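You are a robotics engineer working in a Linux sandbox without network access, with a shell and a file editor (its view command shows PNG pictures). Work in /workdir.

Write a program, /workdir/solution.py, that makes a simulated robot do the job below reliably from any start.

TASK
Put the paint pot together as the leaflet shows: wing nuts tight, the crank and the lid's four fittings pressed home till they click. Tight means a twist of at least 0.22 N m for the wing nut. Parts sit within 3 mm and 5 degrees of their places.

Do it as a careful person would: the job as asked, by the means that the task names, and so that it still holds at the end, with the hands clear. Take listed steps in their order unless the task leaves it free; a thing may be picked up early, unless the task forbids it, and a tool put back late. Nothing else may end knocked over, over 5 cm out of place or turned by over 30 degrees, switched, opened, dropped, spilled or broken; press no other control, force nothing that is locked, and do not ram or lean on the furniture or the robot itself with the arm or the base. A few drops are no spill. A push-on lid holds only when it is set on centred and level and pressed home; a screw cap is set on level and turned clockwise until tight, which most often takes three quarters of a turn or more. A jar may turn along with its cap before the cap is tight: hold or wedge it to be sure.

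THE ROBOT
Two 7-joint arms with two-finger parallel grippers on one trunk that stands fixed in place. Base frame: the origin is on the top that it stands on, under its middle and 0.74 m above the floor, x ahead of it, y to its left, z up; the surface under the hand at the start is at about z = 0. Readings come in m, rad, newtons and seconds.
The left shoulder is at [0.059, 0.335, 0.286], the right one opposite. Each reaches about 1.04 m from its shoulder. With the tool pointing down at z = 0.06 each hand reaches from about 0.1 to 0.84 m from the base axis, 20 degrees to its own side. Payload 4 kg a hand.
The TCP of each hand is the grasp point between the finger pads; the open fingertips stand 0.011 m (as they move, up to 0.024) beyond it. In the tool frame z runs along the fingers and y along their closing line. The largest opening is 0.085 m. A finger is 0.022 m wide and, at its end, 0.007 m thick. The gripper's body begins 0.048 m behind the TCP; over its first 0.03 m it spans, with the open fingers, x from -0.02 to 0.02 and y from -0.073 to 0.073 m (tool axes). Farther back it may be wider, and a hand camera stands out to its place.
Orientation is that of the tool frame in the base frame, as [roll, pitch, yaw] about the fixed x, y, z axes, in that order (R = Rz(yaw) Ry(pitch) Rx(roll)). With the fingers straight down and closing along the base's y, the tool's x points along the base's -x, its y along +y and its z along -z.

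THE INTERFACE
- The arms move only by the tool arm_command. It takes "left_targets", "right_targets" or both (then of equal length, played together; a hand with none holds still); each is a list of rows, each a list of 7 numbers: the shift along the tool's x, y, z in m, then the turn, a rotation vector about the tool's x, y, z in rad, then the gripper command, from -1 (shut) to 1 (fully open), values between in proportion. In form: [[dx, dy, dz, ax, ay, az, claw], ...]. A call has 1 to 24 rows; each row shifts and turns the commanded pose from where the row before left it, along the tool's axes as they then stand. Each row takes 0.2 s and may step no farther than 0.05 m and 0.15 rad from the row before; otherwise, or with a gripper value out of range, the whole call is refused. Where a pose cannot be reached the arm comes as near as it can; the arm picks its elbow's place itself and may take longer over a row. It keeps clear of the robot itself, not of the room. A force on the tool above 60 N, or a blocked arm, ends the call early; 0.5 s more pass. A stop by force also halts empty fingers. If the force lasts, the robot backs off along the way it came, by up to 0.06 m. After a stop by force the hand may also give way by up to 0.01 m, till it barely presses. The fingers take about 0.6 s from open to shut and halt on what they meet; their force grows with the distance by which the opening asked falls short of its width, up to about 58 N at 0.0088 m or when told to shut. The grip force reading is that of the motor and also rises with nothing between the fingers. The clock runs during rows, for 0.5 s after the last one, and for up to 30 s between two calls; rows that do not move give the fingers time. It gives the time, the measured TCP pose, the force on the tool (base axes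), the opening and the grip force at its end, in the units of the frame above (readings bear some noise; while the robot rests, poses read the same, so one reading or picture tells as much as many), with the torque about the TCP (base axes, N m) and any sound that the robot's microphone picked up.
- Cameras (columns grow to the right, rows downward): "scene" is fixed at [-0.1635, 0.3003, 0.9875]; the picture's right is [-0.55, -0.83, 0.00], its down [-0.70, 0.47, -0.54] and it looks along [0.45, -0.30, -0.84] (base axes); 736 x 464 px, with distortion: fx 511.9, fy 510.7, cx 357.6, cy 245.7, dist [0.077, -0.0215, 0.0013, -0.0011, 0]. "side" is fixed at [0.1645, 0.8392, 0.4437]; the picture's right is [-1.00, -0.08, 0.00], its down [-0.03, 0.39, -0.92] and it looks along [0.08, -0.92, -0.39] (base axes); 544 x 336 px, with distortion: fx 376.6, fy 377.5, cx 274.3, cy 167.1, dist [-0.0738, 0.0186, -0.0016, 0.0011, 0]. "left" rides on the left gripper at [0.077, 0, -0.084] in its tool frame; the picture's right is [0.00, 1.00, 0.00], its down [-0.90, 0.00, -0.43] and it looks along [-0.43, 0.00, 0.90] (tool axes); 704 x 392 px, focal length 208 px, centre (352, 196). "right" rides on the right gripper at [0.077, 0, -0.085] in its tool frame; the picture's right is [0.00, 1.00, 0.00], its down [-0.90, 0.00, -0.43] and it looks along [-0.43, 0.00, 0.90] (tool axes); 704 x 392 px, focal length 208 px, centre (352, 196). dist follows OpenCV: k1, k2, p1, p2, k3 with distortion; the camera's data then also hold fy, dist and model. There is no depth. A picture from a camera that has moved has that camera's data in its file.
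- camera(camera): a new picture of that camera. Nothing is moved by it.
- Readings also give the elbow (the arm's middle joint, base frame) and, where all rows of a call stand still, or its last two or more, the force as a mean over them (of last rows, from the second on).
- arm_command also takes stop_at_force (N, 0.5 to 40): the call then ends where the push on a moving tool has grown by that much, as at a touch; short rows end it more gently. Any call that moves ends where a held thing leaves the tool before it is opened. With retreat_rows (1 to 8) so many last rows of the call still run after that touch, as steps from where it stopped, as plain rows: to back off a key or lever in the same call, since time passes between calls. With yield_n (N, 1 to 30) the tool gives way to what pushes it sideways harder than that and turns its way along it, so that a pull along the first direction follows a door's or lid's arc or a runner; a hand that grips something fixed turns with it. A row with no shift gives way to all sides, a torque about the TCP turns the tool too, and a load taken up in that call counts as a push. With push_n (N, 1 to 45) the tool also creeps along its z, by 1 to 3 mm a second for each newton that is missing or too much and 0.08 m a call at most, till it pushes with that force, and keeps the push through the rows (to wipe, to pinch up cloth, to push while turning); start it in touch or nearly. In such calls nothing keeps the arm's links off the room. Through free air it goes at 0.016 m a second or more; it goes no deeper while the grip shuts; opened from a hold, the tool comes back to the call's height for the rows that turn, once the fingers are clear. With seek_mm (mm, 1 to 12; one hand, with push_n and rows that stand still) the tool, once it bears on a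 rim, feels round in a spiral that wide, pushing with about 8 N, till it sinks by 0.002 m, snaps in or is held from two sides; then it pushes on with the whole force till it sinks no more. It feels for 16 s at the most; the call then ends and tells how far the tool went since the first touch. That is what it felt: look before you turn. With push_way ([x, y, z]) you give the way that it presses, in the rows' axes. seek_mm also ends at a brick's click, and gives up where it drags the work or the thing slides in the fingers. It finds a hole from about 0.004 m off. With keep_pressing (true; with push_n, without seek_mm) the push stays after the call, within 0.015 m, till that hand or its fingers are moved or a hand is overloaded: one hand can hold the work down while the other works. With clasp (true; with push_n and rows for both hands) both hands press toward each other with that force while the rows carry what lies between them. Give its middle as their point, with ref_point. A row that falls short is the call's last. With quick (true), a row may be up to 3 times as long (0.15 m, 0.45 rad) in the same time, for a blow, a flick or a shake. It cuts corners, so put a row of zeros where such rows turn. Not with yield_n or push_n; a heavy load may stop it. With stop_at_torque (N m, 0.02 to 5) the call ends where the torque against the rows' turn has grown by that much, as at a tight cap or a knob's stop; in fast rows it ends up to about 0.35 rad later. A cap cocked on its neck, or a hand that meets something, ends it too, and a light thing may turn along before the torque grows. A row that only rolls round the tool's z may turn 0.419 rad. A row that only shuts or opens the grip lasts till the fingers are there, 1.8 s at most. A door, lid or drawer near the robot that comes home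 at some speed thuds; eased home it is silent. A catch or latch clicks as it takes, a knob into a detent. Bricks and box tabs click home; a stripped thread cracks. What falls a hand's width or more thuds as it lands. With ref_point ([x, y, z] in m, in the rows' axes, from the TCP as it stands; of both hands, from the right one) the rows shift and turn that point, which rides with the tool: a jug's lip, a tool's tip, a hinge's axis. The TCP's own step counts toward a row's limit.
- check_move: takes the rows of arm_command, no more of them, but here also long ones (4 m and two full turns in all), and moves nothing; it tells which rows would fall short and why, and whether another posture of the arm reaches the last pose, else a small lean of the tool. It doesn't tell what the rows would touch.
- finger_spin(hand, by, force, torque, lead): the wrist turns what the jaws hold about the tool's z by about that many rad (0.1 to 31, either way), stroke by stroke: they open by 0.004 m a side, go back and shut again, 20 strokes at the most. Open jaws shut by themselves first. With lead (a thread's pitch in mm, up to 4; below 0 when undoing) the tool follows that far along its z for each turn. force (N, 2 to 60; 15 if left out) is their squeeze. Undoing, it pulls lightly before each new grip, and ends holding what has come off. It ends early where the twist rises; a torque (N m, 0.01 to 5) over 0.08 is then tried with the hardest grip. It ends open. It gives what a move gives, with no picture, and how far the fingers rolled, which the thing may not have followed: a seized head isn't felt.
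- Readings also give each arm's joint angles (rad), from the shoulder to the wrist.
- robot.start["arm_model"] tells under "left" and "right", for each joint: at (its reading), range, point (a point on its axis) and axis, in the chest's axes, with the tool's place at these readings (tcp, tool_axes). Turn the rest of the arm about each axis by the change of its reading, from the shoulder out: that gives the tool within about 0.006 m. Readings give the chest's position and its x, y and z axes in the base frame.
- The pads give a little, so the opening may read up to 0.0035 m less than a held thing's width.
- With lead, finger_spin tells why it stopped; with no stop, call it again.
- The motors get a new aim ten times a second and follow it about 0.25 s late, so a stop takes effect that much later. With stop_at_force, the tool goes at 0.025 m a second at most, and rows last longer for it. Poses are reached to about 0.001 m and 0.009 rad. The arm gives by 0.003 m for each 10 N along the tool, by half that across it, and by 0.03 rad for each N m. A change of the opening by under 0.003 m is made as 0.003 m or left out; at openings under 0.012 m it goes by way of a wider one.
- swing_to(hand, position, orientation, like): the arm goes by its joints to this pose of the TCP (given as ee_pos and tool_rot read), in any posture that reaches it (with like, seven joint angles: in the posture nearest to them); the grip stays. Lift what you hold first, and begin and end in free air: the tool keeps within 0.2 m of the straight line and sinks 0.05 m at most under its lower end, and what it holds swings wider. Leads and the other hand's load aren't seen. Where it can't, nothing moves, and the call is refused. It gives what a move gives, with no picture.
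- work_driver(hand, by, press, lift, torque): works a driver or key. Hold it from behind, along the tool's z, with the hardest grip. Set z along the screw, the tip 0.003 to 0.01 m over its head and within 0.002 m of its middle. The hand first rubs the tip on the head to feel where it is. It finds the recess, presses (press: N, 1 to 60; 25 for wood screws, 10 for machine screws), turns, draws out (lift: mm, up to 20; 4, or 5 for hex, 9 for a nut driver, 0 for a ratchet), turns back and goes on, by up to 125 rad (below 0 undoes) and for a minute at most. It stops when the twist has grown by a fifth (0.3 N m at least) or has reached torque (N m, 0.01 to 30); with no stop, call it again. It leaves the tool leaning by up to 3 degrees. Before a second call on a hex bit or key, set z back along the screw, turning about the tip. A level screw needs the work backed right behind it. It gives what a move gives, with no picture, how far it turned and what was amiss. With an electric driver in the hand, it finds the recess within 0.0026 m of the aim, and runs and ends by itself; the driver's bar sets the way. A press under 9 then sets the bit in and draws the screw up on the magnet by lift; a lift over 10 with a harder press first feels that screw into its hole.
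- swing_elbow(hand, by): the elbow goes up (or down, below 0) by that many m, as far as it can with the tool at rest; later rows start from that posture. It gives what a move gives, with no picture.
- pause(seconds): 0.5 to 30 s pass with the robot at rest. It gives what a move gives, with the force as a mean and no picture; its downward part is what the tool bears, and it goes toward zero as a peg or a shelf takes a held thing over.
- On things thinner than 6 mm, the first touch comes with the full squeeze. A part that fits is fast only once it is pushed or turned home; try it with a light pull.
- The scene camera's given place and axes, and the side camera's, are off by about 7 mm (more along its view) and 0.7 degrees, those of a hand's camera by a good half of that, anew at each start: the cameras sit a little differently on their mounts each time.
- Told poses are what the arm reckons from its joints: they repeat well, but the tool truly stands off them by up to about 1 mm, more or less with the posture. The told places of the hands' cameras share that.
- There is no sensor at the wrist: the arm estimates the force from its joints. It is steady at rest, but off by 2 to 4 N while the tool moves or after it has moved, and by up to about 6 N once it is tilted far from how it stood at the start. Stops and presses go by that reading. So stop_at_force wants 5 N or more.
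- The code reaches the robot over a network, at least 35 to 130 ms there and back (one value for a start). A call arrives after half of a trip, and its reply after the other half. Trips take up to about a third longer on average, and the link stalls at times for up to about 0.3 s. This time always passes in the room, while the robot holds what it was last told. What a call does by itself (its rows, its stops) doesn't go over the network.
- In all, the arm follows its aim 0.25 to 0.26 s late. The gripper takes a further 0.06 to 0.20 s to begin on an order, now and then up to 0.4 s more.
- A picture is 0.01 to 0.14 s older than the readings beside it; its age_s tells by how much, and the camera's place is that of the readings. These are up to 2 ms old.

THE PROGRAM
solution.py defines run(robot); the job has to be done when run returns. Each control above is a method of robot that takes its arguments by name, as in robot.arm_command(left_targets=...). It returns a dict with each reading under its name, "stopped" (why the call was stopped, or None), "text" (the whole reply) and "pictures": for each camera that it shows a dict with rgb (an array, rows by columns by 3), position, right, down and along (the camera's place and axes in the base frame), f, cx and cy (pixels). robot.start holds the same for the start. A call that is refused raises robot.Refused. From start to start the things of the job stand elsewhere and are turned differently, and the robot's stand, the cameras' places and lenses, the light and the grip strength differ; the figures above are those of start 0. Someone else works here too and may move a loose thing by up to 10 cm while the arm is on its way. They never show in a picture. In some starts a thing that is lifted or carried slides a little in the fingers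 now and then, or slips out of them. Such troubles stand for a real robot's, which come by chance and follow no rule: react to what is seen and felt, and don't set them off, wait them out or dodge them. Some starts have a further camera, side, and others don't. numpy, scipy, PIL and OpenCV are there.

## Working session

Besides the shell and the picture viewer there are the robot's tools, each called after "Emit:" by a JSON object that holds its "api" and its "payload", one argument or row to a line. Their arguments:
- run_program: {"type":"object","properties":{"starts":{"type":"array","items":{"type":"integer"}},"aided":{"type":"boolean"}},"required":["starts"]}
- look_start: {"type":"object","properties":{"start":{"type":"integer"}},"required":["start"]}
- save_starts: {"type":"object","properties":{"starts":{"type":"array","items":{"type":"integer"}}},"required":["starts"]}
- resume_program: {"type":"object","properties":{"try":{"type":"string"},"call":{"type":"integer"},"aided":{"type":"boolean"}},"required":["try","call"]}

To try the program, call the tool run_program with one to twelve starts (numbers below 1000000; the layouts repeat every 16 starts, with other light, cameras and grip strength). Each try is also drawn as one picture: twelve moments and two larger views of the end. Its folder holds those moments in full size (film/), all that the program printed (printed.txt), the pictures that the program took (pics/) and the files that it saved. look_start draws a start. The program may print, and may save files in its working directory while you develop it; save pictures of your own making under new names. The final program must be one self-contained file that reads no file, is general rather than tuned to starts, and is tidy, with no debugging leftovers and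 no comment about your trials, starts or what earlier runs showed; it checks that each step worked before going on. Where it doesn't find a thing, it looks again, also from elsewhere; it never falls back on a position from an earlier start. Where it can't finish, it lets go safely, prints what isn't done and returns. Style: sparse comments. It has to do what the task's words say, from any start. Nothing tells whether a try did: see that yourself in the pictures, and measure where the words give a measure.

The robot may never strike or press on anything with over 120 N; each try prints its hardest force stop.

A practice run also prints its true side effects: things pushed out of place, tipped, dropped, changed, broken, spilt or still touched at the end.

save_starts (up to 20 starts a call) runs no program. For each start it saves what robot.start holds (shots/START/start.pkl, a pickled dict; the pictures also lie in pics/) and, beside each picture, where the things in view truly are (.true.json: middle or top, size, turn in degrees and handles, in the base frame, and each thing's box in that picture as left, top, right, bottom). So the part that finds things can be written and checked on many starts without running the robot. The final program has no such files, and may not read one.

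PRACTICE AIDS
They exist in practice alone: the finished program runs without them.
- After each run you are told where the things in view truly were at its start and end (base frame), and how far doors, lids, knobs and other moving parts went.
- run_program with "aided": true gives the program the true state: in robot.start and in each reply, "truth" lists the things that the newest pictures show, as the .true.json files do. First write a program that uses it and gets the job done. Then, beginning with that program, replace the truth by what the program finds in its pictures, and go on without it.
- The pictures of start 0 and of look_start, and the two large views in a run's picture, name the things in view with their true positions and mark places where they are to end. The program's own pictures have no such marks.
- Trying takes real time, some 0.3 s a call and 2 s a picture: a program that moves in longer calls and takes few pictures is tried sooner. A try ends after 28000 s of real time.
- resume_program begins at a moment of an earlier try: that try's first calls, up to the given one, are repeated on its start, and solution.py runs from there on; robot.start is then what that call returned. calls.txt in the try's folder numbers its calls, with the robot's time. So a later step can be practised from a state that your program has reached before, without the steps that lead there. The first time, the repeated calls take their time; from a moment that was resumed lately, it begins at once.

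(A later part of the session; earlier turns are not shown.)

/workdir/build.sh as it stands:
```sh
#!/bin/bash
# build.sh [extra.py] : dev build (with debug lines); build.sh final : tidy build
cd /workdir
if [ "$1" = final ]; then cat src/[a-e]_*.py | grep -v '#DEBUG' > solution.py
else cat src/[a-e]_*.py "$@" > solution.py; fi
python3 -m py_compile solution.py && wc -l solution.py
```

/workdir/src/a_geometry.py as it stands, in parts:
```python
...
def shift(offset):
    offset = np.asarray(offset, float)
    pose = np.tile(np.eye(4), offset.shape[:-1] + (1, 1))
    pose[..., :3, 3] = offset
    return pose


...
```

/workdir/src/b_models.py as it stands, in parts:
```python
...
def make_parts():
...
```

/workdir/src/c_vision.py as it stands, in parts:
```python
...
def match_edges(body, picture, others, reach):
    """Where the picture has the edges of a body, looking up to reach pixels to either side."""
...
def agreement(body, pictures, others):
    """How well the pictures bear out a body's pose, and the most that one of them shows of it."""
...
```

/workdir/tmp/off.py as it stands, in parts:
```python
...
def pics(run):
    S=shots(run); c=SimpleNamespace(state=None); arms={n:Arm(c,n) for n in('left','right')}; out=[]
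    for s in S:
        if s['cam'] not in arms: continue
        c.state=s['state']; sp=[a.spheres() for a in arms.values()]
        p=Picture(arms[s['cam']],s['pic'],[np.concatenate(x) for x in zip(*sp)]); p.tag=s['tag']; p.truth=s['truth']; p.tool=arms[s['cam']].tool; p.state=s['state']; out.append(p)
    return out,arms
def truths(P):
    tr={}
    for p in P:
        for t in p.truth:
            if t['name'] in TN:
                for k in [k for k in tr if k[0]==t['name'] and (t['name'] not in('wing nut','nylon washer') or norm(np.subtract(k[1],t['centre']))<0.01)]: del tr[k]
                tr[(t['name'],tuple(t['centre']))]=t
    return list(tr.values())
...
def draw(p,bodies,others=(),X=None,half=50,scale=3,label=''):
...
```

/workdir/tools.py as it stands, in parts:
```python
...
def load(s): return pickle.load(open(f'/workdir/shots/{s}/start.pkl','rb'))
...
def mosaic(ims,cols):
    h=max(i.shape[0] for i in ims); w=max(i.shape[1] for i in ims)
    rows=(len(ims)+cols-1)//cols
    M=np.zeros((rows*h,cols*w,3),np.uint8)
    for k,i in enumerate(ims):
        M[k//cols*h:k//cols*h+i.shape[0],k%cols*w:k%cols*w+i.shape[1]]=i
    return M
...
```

```bash
cd /workdir && cat tools.py tmp/off.py tmp/t.py tmp/exp_base.py tmp/e2.py; cat tmp/dry.py
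```

```text
import cv2, numpy as np, pickle, json, glob, os
def load(s): return pickle.load(open(f'/workdir/shots/{s}/start.pkl','rb'))
def truth(s):
    out={}
    for f in sorted(glob.glob(f'/workdir/shots/{s}/pics/*.true.json')):
        for t in json.load(open(f))['things']:
            out[(t['name'],tuple(t['centre']))]=t
    return list(out.values())
def mosaic(ims,cols):
    h=max(i.shape[0] for i in ims); w=max(i.shape[1] for i in ims)
    rows=(len(ims)+cols-1)//cols
    M=np.zeros((rows*h,cols*w,3),np.uint8)
    for k,i in enumerate(ims):
        M[k//cols*h:k//cols*h+i.shape[0],k%cols*w:k%cols*w+i.shape[1]]=i
    return M
def proj(p,X):
    X=np.atleast_2d(X)-np.array(p['position'])
    z=X@np.array(p['along'])
    return np.stack([p['cx']+p['f']*(X@np.array(p['right']))/z,p['cy']+p['f']*(X@np.array(p['down']))/z],1)
def crop(p,X,half=60,scale=4,flip=True,label=None):
    u=proj(p,X)[0]
    M=np.array([[scale,0,half*scale-u[0]*scale],[0,scale,half*scale-u[1]*scale]],float)
    im=cv2.warpAffine(p['rgb'][:,:,::-1],M,(2*half*scale,2*half*scale),flags=cv2.INTER_CUBIC)
    if flip: im=im[::-1,::-1].copy()
    if label is not None: cv2.putText(im,str(label),(5,20),0,0.7,(0,255,255),2)
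    return im
def projd(p,X):
    X=np.atleast_2d(X)-np.array(p['position'])
    z=X@np.array(p['along']); x=X@np.array(p['right'])/z; y=X@np.array(p['down'])/z
    if 'dist' in p:
        k1,k2,p1,p2,k3=p['dist']; r2=x*x+y*y; g=1+k1*r2+k2*r2*r2
        x,y=x*g+2*p1*x*y+p2*(r2+2*x*x), y*g+p1*(r2+2*y*y)+2*p2*x*y
    return np.stack([p['cx']+p['f']*x,p['cy']+p.get('fy',p['f'])*y],1)
def ortho(p,z,x0,x1,y0,y1,res):
    xs=np.arange(x1,x0,-res); ys=np.arange(y1,y0,-res)
    X,Y=np.meshgrid(xs,ys,indexing='ij')
    u=projd(p,np.stack([X.ravel(),Y.ravel(),np.full(X.size,z)],1)).reshape(*X.shape,2).astype(np.float32)
    return cv2.remap(np.ascontiguousarray(p['rgb'][:,:,::-1]),u[...,0],u[...,1],cv2.INTER_CUBIC)
def grid(im,x1,y1,res,step):
    for v in np.arange(-1,1.01,step):
        r=int(round((x1-v)/res)); c=int(round((y1-v)/res))
        if 0<=r<im.shape[0]: cv2.line(im,(0,r),(12,r),(0,255,255),1); cv2.putText(im,f'{v:.3g}' if abs(v)>1e-6 else '0',(14,r+4),0,0.4,(0,255,255),1)
        if 0<=c<im.shape[1]: cv2.line(im,(c,0),(c,12),(0,255,255),1); cv2.putText(im,f'{v:.3g}' if abs(v)>1e-6 else '0',(c-12,24),0,0.4,(0,255,255),1)
        for w in np.arange(-1,1.01,step):
            cv2.circle(im,(int(round((y1-w)/res)),r),1,(0,255,255),-1)
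    return im
def ray(p,u):
    x=(u[0]-p['cx'])/p['f']; y=(u[1]-p['cy'])/p.get('fy',p['f'])
    if 'dist' in p:
        x,y=cv2.undistortPoints(np.array([[u]],float),np.array([[p['f'],0,p['cx']],[0,p['fy'],p['cy']],[0,0,1]]),np.array(p['dist']))[0,0]
    d=np.array(p['along'])+x*np.array(p['right'])+y*np.array(p['down']); return d/np.linalg.norm(d)
def tri(obs):
    A=np.zeros((3,3));b=np.zeros(3)
    for p,u in obs:
        d=ray(p,u);M=np.eye(3)-np.outer(d,d);A+=M;b+=M@np.array(p['position'])
    return np.linalg.solve(A,b)
def shots(run):
    out=[]
    with open(f'/workdir/runs/{run}/shots.pk','rb') as f:
        try:
            while True: out.append(pickle.load(f))
        except EOFError: return out
# offline harness for the vision
import sys,time; sys.path.insert(0,'/workdir')
import tools; from tools import shots,mosaic,pickle
from solution import *
np.set_printoptions(precision=4,suppress=True,linewidth=200)
TN={'pot liner':'liner','paint stirrer':'stirrer','lid gasket':'gasket','pot lid':'lid','paint pot':'pot','pickup tube':'tube','nylon washer':'washer','wing nut':'nut','pressure gauge':'gauge','relief valve':'valve','air coupler':'coupler','stirrer crank':'crank'}
def pics(run):
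    S=shots(run); c=SimpleNamespace(state=None); arms={n:Arm(c,n) for n in('left','right')}; out=[]
    for s in S:
        if s['cam'] not in arms: continue
        c.state=s['state']; sp=[a.spheres() for a in arms.values()]
        p=Picture(arms[s['cam']],s['pic'],[np.concatenate(x) for x in zip(*sp)]); p.tag=s['tag']; p.truth=s['truth']; p.tool=arms[s['cam']].tool; p.state=s['state']; out.append(p)
    return out,arms
def truths(P):
    tr={}
    for p in P:
        for t in p.truth:
            if t['name'] in TN:
                for k in [k for k in tr if k[0]==t['name'] and (t['name'] not in('wing nut','nylon washer') or norm(np.subtract(k[1],t['centre']))<0.01)]: del tr[k]
                tr[(t['name'],tuple(t['centre']))]=t
    return list(tr.values())
def nearest(tr,body,pose=None):
    T=[t for t in tr if TN.get(t['name'])==body.name.split()[0]]
    if not T: return None,np.full(3,9.)
    t=min(T,key=lambda t:norm(t['centre']-body.centre(pose))); return t,body.centre(pose)-t['centre']
def draw(p,bodies,others=(),X=None,half=50,scale=3,label=''):
    u0=p.project((bodies[0].centre() if X is None else np.array(X))[None])[0][0]
    M=np.array([[scale,0,(half-u0[0])*scale],[0,scale,(half-u0[1])*scale]],float)
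    im=cv2.warpAffine(np.ascontiguousarray(p.rgb[:,:,::-1]),M,(int(2*half*scale),)*2,flags=cv2.INTER_CUBIC)
    for b in bodies:
        pts=outline(b,p,list(others))[0]
        if len(pts):
            for u in (p.project(apply(b.pose,pts))[0]-u0+half)*scale: cv2.circle(im,(int(u[0]*16),int(u[1]*16)),10,(255,0,255),-1,cv2.LINE_AA,4)
    cv2.putText(im,label,(3,14),0,0.45,(0,255,255),1)
    return im
from off import *
M=pickle.load(open('mounts.pkl','rb'))
for run in sys.argv[1:]:
    P,arms=pics(f'022_start{run}'); SV=P[:7]; tr=truths(SV)
    for a,m in zip(arms.values(),M[run]): a.mount=m
    parts=make_parts(); bench=make_bench(); stand=make_stand(); known=[stand]
    t=time.process_time(); se=Search(SV,(-0.08,-0.7),(0.64,0.56)); se.behind([stand])
    g=se.guesses(bench,[0],turns=[0]); print('bench',[(round(float(s),2),p[:3,3].round(3).tolist()) for s,p in g]); bench.pose=g[0][1]; fit({bench:slack(5,0.5,0.1,1)},SV,[]); print(bench.pose[:3,3],agreement(bench,SV,[])[0]); known.append(bench); se.behind(known)
    for n in ('lid','pot','liner','gasket','tube','stirrer','gauge','valve','coupler','crank','washer 1','washer 2','washer 3','nut 1','nut 2','nut 3'):
        b=parts[n]; t0=time.process_time(); g=se.guesses(b,[0,0.012,0.022],turns=[0] if n=='pot' else None); t1=time.process_time(); res=[]
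        for s,p in g:
            if distances(known,apply(p,b.skin)).min()<-0.008: continue
            b.pose=p; fit({b:slack(4,tip=8)},SV,known,reaches=(3,2,2)); res.append((agreement(b,SV,known)[0],s,b.pose,distances(known,apply(b.pose,b.skin)).min()))
            if len(res)==6: break
        print(n.ljust(9),' '.join('%s%.2f/%.2f/%d'%('*' if norm(nearest(tr,b,p)[1])<0.009 else ' ',s,a,d*1000) for a,s,p,d in res),'| %.1f %.1f'%(t1-t0,time.process_time()-t1))
        if res: b.pose=max(res,key=lambda r:r[0]+r[1])[2]; known.append(b)
        if n in('pot','liner'): se.behind(list(known))


import pickle, time
np.set_printoptions(precision=4, suppress=True, linewidth=200)
class Cell:
    def __init__(self, robot):
        self.robot, self.state = robot, robot.start
        self.random = np.random.default_rng(0)
        self.parts, self.bench, self.stand = make_parts(), make_bench(), make_stand()
        self.arms = [Arm(self, "left"), Arm(self, "right")]
        for a in self.arms: a.claw = float(np.clip(2*a.gap/WIDEST-1,-1,1))
        self.shots=[]
    def obstacles(self, arm, without=()):
        loose = [p for p in self.parts.values() if p.pose is not None and p is not arm.load and p not in without]
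        return [self.stand, self.bench, *loose] + [a.as_body() for a in self.arms if a is not arm]
    def snap(s,cam,tag=''):
        r=s.robot.camera(camera=cam)
        s.shots.append(dict(tag=tag,cam=cam,pic=r['pictures'][cam],truth=r.get('truth'),state={k:v for k,v in s.state.items() if k not in('pictures','truth')}))
        with open('shots.pk','ab') as f: pickle.dump(s.shots[-1],f)
        s.shots[-1]['pic']=None
        return r
    def tell(s,*names,cam='scene',near=None):
        r=s.snap(cam); out=[t for t in r['truth'] if t['name'] in names and (near is None or norm(np.array(t['centre'][:2])-near[:2])<0.06)]
        for t in out: print('   TRUE',t['name'],t['centre'],t['yaw'],t['tilt'],t['foot_top_z'])
        return out
def say(arm,tag=''):
    r=arm.cell.state; extra=[l for l in r['text'].split('\n') if not l.startswith(('left','right','chest','t:','stops so'))]
    print(tag,'t',r['t'],arm.tool[:3,3],'F',arm.reading('force'),'T',arm.reading('torque'),'gap',arm.gap,'q7 %.2f'%arm.joints[6],extra)
def go(arm,*path):
    dense=np.concatenate([between(a,b,4) for a,b in zip(path,path[1:])]) if len(path)>1 else path
    p=arm.posture([dense])
    if p is None: raise Setback('no posture')
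    t=time.process_time(); arm.travel(p); print('  go',arm.name,p.joints.round(2),'got',arm.joints.round(2),'t',arm.cell.state['t'],'cpu %.1f'%(time.process_time()-t))
def eye(target,yaw,dist,tilt=0):
    R=spin(Z,yaw*DEG)@spin(Y,tilt*DEG)@DOWN; L=R@LENS
    return shift(np.array(target)-L[:3,2]*dist-L[:3,3])@R
def start0(c):
    P=np.array([0.37,-0.145,0]); p=c.parts; c.bench.pose=shift(P)
    p['pot'].pose=shift(P+UP*0.012); p['lid'].pose=shift(P+UP*0.118); p['stirrer'].pose=shift(P+UP*0.024)
    p['tube'].pose=shift([0.455,-0.485,0.012]); p['gauge'].pose=shift([0.183,0.186,0])
    def lying(n,c_,az,h,roll=90): p[n].pose=shift(c_)@spin(Z,az*DEG)@spin(Y,np.pi/2)@spin(Z,roll*DEG)@rise(-h)
    lying('nut 1',[0.29,-0.316,0.02],93,0.01075); lying('nut 2',[0.161,-0.249,0.008],109,0.01075); lying('nut 3',[0.168,0.13,0.008],124,0.01075)
    lying('valve',[0.225,0.277,0.02],-42,0.019); lying('coupler',[0.365,0.355,0.009],-33,0.021)
    p['crank'].pose=shift([0.485,0.308,0.021])@spin(Z,20*DEG)@spin(Y,np.pi/2)@spin(Z,np.pi/2)@shift([-0.017,0,-0.021])
    for i,s in enumerate(STUDS): p[f'washer {i+1}'].pose=shift(P+np.r_[s*MM,0.124])
    return P

def tgt(seat,hover=0.035,early=0.0,n=24): return SimpleNamespace(seats=seat@spin(Z,circle(n)),costs=0.0,hover=hover,early=early)
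def park(c,arm): go(arm,shift([0.38,0.36*arm.side,0.33])@spin(Z,1.57*arm.side)@DOWN)
def show(m): print('  plan',m and (m.arm.name,'cost %.2f'%m.cost,'tilt',np.degrees([tilt(m.path[0]),tilt(m.place.path[0])]).round(),'open',m.opening,m.pick.joints.round(2),m.place.joints.round(2)))
def take(c,part,m):
    a=m.arm; o=[x for x in c.arms if x is not a][0]
    a.open_to(m.opening); a.travel(m.pick); c.snap(a.name,'pre '+part.name); a.settle(m.path[1]); touch(a,m); c.snap(a.name,'at '+part.name)
    a.open_to(0); say(a,'gripped'); a.load,a.grip=part,inv(a.tool)@part.pose; c.snap(a.name,'held '+part.name); a.settle(m.path[0]); c.snap(a.name,'lifted '+part.name)
def put(c,part,m,depth=0.0):
    a=m.arm; a.travel(m.place); g=m.place.seat@inv(a.grip); a.settle(rise(0.01)@g); a.line(rise(-depth)@g,0.004,stop_at_force=6); say(a,'put'); let_go(c,part,m)
def let_go(c,part,m,up=0.06):
    a=m.arm; part.pose=a.tool@a.grip; a.open_to(m.width+0.008); a.load=None; a.settle(rise(up)@a.tool)
def staged(c,part,final,spot=(0.43,0.09)):
    rest=shift(-part.centre()*[1,1,0])@part.pose; rest=rise(0.012-apply(rest,part.corners)[:,2].min())@rest; was=part.pose; res=[]
    for a in circle(12):
        part.pose=shift([*spot,0])@spin(Z,a)@rest; m=plan_move(c,part,final,enough=99)
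        if m: res.append((m.cost,part.pose))
    part.pose=was; res.sort(key=lambda r:r[0]); print('  stage options',[round(r[0],1) for r in res])
    m=plan_move(c,part,SimpleNamespace(seats=np.array([r[1] for r in res]),costs=np.array([r[0] for r in res]),hover=0.06,early=0.001)); show(m)
    take(c,part,m); put(c,part,m)
def fetch(c,part,final):
    t=time.process_time(); m=plan_move(c,part,final,enough=2.5); show(m); print('  cpu %.1f'%(time.process_time()-t))
    if m is None: staged(c,part,final); m=plan_move(c,part,final); show(m)
    o=[x for x in c.arms if x is not m.arm][0]
    if abs(o.tool[1,3])<0.34: park(c,o)
    take(c,part,m); m.arm.travel(m.place); return m

def touch(a,m):
    g=m.path[2]
    if m.touch:
        a.settle(rise(0.004)@g,0.01); st=a.line(rise(-0.006)@g,0.002,stop_at_force=6); say(a,'touch'); ext=(fingertip(m.width)-fingertip(a.gap))*-g[2,2]
        dz=a.tool[2,3]+ext+0.0002-g[2,3]; print('   dz',dz); g=rise(dz if st else 0)@g
    a.settle(g,0.01)

SIGHT = LENS @ spin(Y, 15 * DEG)
def snap2(c,arm,tag):
    c.snap(arm.name,tag)
def glance(c, arms, points, distance, seen=(), steepest=40, turning=0.0,tag=''):
    target = points.mean(0)
    slants, azimuths = np.array([(0, 0)] + list(product(np.arange(20, steepest + 1, 20) * DEG, circle(12)))).T
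    eyes = shift(target) @ spin(Z, azimuths) @ spin(Y, slants) @ rise(distance) @ DOWN
    best = None
    for arm in arms:
        bodies = c.obstacles(arm)
        solid = [b for b in bodies if distances([b], points, limit=0.01).max() > 0.001]
        costs = np.array([4 * hidden(solid, eye[:3, 3], points).mean() for eye in eyes]) + 0.5 * slants
        for pose in seen:
            way = target - pose[:3, 3]
            costs += 3 * np.maximum(1.0 - np.arccos(np.clip(eyes[:, :3, 2] @ way / norm(way), -1, 1)), 0)
        tools = (eyes[:, None] @ spin(Z, circle(12)) @ inv(SIGHT)).reshape(-1, 4, 4)
        costs = np.repeat(costs, 12) + 2 * norm(tools[:, :3, 3] - arm.tool[:3, 3], axis=1)
        for pose in seen:
            costs += turning * np.maximum((tools @ LENS)[:, :3, 0] @ pose[:3, 0], 0)
        free = hand_room(bodies, tools, arm.gap, 0.03) > 0.025
        posture = arm.posture(tools[free, None], costs[free], haste=0.6) if free.any() else None
        if posture and (best is None or posture.cost < best.cost): best = posture
    if best is None: raise Setback('no view')
    best.arm.travel(best); snap2(c,best.arm,tag)
    return best.arm.tool @ LENS
TN={'pot liner':'liner','paint stirrer':'stirrer','lid gasket':'gasket','pot lid':'lid','paint pot':'pot','pickup tube':'tube'}
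def run(robot):
    c=Cell(robot); L,R=c.arms; tr={}
    for t in robot.start['truth']: tr[(t['name'],tuple(t['centre']))]=t
    P=np.array([t['centre'] for t in tr.values() if t['name']=='paint pot'][0])*[1,1,0]; c.bench.pose=shift(P); c.parts['pot'].pose=shift(P+UP*0.012)
    def at(x,y,side): return shift([x,y,0.24])@spin(Z,side*np.pi/2)@spin(Y,10*DEG)@DOWN
    t0=time.process_time()
    for arm,ys in ((L,(0.4,)),(R,(0.0,-0.14,-0.28,-0.42)),(L,(0.26,0.12))):
        for k,y in enumerate(ys):
            eye_=shift([0.2 if round(y/0.14)%2 else 0.36,y,0.33])@spin(Z,-arm.side*np.pi/2)@DOWN
            try: go(arm,eye_@inv(SIGHT)); snap2(c,arm,'survey')
            except Setback as e: print('FAIL',e)
    for s in c.shots:
        for t in s['truth']: tr[(t['name'],tuple(t['centre']))]=t
    for t in tr.values():
        if t['name'] in TN and t['tilt']<5: c.parts[TN[t['name']]].pose=shift([*t['centre'][:2],t['foot_top_z'][0]])
    print('survey cpu',time.process_time()-t0)
    for arm,other in ((L,R),(R,L)):
        park(c,other); seen=[]
        for k in range(4):
            try: seen.append(glance(c,[arm],c.parts['lid'].centre()[None],0.21,seen,turning=4,tag='calib'))
            except Setback as e: print('FAIL',e)
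        print(arm.name,[(round(np.degrees(heading(p))),round(np.degrees(tilt(p)))) for p in seen],c.state['t'])
    park(c,R); done=[]
    for t in sorted(tr.values(),key=lambda t:-t['centre'][1]):
        X0=np.array(t['centre'])
        if t['name'] in('pot lid','pot board','leaflet') or any(n==t['name'] and (norm(X0-x)<0.01 or n!='wing nut') for n,x in done): continue
        done.append((t['name'],X0)); arm,other=(L,R) if X0[1]>-0.02 else (R,L)
        if abs(other.tool[1,3])<0.34: park(c,other)
        seen=[]
        for k in range(2):
            try: seen.append(glance(c,[arm],X0[None],0.13+0.7*max(t['size']),seen,tag=t['name']))
            except Setback as e: print('FAIL',t['name'],e)
        print(t['name'],[(round(np.degrees(heading(p))),round(np.degrees(tilt(p)))) for p in seen],c.state['t'])
    print('cpu',time.process_time()-t0)
# dry run of solution.py against a purely kinematic fake robot
import sys,pickle,numpy as np; sys.path.insert(0,'/workdir')
import solution as S
from scipy.spatial.transform import Rotation as Rot
class Fake:
    class Refused(Exception): pass
    def __init__(s,start):
        s.start=start; s.st=dict(start); s.arm={n:S.Arm(None,n) for n in('left','right')}
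    def put(s,h,q):
        a=s.arm[h]; T=a.forward(q)[2]; s.st=dict(s.st); s.st[h+'_joint angles']=list(q*a.signs); s.st[h+'_ee_pos']=list(T[:3,3]); s.st[h+'_tool_rot']=list(Rot.from_matrix(T[:3,:3]).as_euler('xyz')); s.st['stopped']=None
    def swing_to(s,hand,position,orientation,like):
        d=np.abs(np.array(like)-s.st[hand+'_joint angles']).max(); s.put(hand,np.array(like)*s.arm[hand].signs); s.st['t']=round(s.st['t']+0.5+3*d,1); return s.st
    def arm_command(s,left_targets=None,right_targets=None,**k):
        h='left' if left_targets else 'right'; a=s.arm[h]; q=np.array(s.st[h+'_joint angles'])*a.signs; T=a.forward(q)[2]
        for r in left_targets or right_targets:
            T=T@S.screw(np.array(r[:6]))
            for _ in range(4):
                F=a.forward(np.vstack([q,q+np.eye(7)*1e-5]))[2]; J=np.array([S.unscrew(S.inv(F[0])@f)/1e-5 for f in F[1:]]).T
                q=q+J.T@np.linalg.solve(J@J.T+1e-6*np.eye(6),S.unscrew(S.inv(F[0])@T))
        if (np.abs(q)>S.LIMITS).any(): print('LIMIT',h,q.round(2))
        s.put(h,q); s.st[h+'_finger_gap']=(r[6]+1)/2*0.0853; s.st['t']=round(s.st['t']+0.5+0.2*len(left_targets or right_targets),1); return s.st
    def camera(s,camera): return {'pictures':{camera:None},'truth':[]}
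    def finger_spin(s,**k): return s.st
    def pause(s,**k): return s.st
if __name__=='__main__':
    st=pickle.load(open(sys.argv[1],'rb'))
    if isinstance(st,dict): from tools import truth; st['truth']=truth(int(sys.argv[1].split('/')[1]))
    if isinstance(st,list): st=st[-1]['state']
    import os; os.chdir('/tmp')
    S.run(Fake(st))
```

View /workdir/start0/pics/000_scene.png

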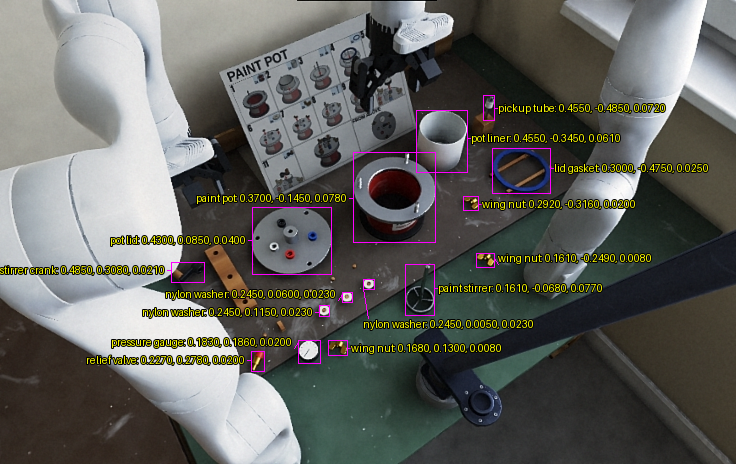

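```bash
cd /workdir && ./build.sh && cd tmp && cat > v.py <<'EOF'
from off import *
P,arms=pics('022_start17'); 
cv2.imwrite('m.png',mosaic([p.rgb[:,:,::-1] for p in P[:6]],2))
print([(p.tag) for p in P])
EOF
python3 v.py && timeout 500 python3 t.py 17
```

```text
951 solution.py
['survey', 'survey', 'survey', 'survey', 'survey', 'survey', 'survey', 'calib', 'calib', 'calib', 'calib', 'calib', 'calib', 'calib', 'calib', 'pressure gauge', 'pressure gauge', 'wing nut', 'wing nut', 'air coupler', 'air coupler', 'stirrer crank', 'stirrer crank', 'relief valve', 'relief valve', 'wing nut', 'wing nut', 'nylon washer', 'nylon washer', 'paint pot', 'paint pot', 'wing nut', 'wing nut', 'pot liner', 'pot liner', 'lid gasket', 'lid gasket', 'pickup tube', 'pickup tube', 'paint stirrer', 'paint stirrer']
bench [(0.58, [0.368, -0.145, 0.0]), (0.49, [0.35, -0.145, 0.0]), (0.49, [0.382, -0.147, 0.0])]
[ 0.369  -0.1448 -0.0003] 0.4904190665694688
lid       *0.62/0.79/6 *0.46/0.58/2  0.23/0.17/-1  0.23/0.15/-3  0.22/0.21/-3  0.22/0.20/1 | 9.1 0.5
pot       *0.54/0.56/0  0.42/0.20/-1  0.42/0.25/9  0.42/0.26/8  0.42/0.20/9  0.33/0.20/-2 | 0.8 0.6
liner      0.60/0.26/9 *0.57/0.23/0  0.55/0.18/8  0.54/0.28/9  0.51/0.17/0  0.51/0.20/0 | 4.7 0.4
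gasket    *0.96/0.90/0 *0.87/0.90/0  0.29/0.17/-3  0.29/0.15/-4  0.29/0.20/-5  0.28/0.17/-4 | 1.2 0.4
tube       0.67/0.33/-5  0.66/0.20/9  0.54/0.24/-5  0.53/0.15/-1  0.53/0.15/-1  0.52/0.22/-4 | 2.6 0.3
stirrer    0.50/0.18/-1  0.49/0.18/-1  0.48/0.20/-1  0.48/0.14/-1  0.48/0.16/-1  0.47/0.15/-1 | 2.8 0.4
gauge     *0.38/0.69/1  0.37/0.25/8  0.35/0.30/-2  0.34/0.20/9  0.33/0.20/0  0.33/0.33/0 | 3.9 0.4
valve      0.73/0.41/-1  0.73/0.26/-3  0.69/0.42/-1  0.66/0.27/-1  0.66/0.19/-2  0.63/0.33/-2 | 1.2 0.4
coupler   *0.57/0.74/0  0.30/0.33/1  0.30/0.24/-2  0.29/0.26/-1  0.29/0.46/9  0.27/0.15/-2 | 1.1 0.2
crank      0.66/0.18/-8  0.66/0.44/-6  0.64/0.32/-6  0.64/0.35/0  0.63/0.30/-3  0.58/0.28/0 | 6.0 0.2
washer 1  *0.77/0.93/3 *0.71/0.93/3 *0.69/0.87/3  0.59/0.00/0 *0.55/0.93/3  0.51/0.71/0 | 0.1 0.3
washer 2  *0.77/0.92/0 *0.71/0.93/3 *0.69/0.87/3  0.59/0.00/0 *0.55/0.90/0  0.51/0.71/0 | 0.0 0.2
washer 3  *0.77/0.92/0 *0.71/0.93/3 *0.69/0.87/3  0.59/0.00/0 *0.55/0.91/0  0.51/0.71/0 | 0.0 0.3
nut 1     *0.79/0.77/0 *0.78/0.79/0 *0.75/0.83/0 *0.70/0.71/0 *0.70/0.72/1 *0.68/0.71/1 | 1.9 0.3
nut 2     *0.79/0.79/-1 *0.78/0.66/-1 *0.75/0.84/-1 *0.70/0.71/0 *0.70/0.72/1 *0.68/0.71/1 | 1.7 0.4
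nut 3     *0.79/0.76/-1 *0.78/0.67/-1 *0.75/0.84/-1 *0.70/0.71/0 *0.70/0.72/1 *0.68/0.71/1 | 1.7 0.3
```

View /workdir/tmp/m.png

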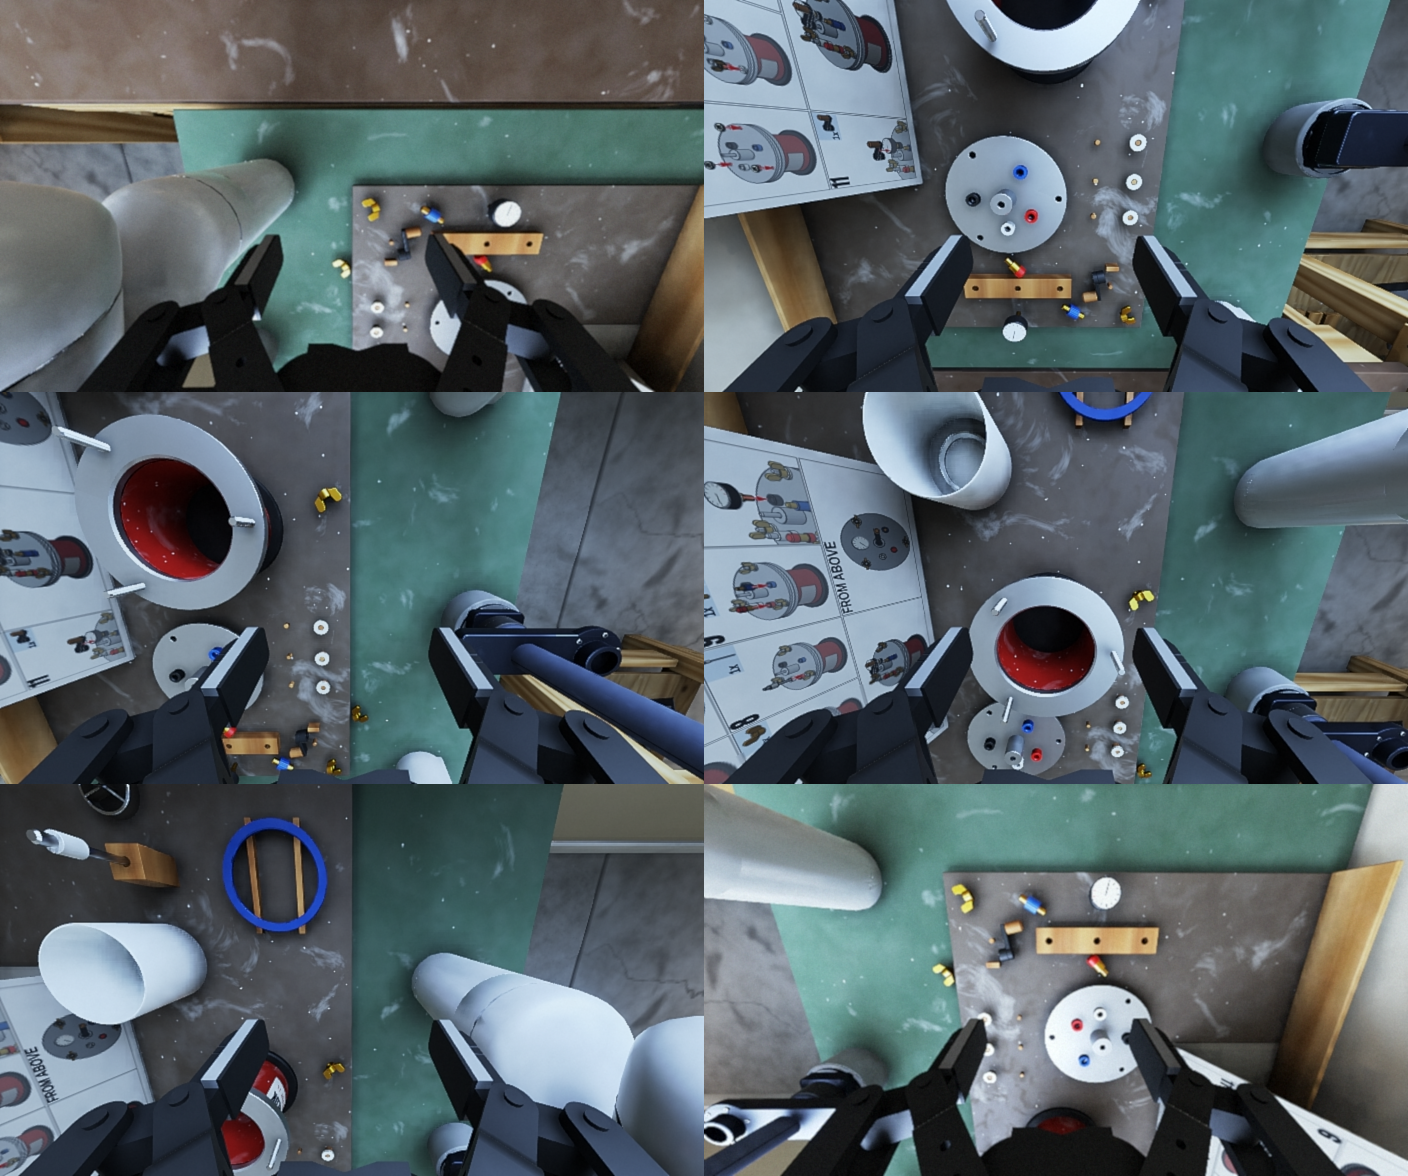

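```bash
cd /workdir/tmp && cat > v.py <<'EOF'
from off import *
M=pickle.load(open('mounts.pkl','rb'))
ims=[]
for run in ('17','16'):
    P,arms=pics(f'022_start{run}'); SV=P[:7]; tr=truths(SV)
    for a,m in zip(arms.values(),M[run]): a.mount=m
    parts=make_parts(); b=parts['liner']
    t=[t for t in tr if t['name']=='pot liner'][0]; print(t)
    b.pose=shift([*t['centre'][:2],t['foot_top_z'][0]])
    print(agreement(b,SV,[]))
    for p in SV+[q for q in P if q.tag=='pot liner']:
        m=match_edges(b,p,[],2)
        if m: print(p.tag,len(m.points),m.share,np.sqrt(m.strength).mean(),np.abs(m.offsets).mean()); 
        if m and m.share>0.3: ims.append(draw(p,[b],half=100,scale=2))
cv2.imwrite('m.png',mosaic(ims[:8],4))
EOF
python3 v.py
```

```text
{'name': 'pot liner', 'centre': [0.472, -0.363, 0.061], 'size': [0.11, 0.11, 0.097], 'yaw': 71.0, 'tilt': 0, 'foot_top_z': [0.012, 0.109]}
(np.float64(0.4820954648549968), np.float64(0.752))
survey 309 0.618 0.5808919232658611 1.0201406592657216
survey 376 0.752 0.6464483299068653 1.0818958727885422
survey 22 0.044 0.5568798728981652 0.9814236900270916
pot liner 500 1.0 0.4743064417206235 1.2584140850105376
pot liner 392 0.784 0.6923836594435078 1.1640426046226475
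{'name': 'pot liner', 'centre': [0.455, -0.345, 0.061], 'size': [0.11, 0.11, 0.097], 'yaw': -90.0, 'tilt': 0, 'foot_top_z': [0.012, 0.109]}
(np.float64(0.5163962785666051), np.float64(0.806))
survey 24 0.048 0.666462450529303 0.7065638574069038
survey 403 0.806 0.6762841662624591 0.9879530023589596
survey 382 0.764 0.648278127966066 1.0412446219656242
survey 28 0.056 0.5587773447041257 0.9815527327940244
pot liner 432 0.864 0.5100197714996635 0.992483118506742
pot liner 382 0.764 0.6916648892628084 0.9746907013480088
```

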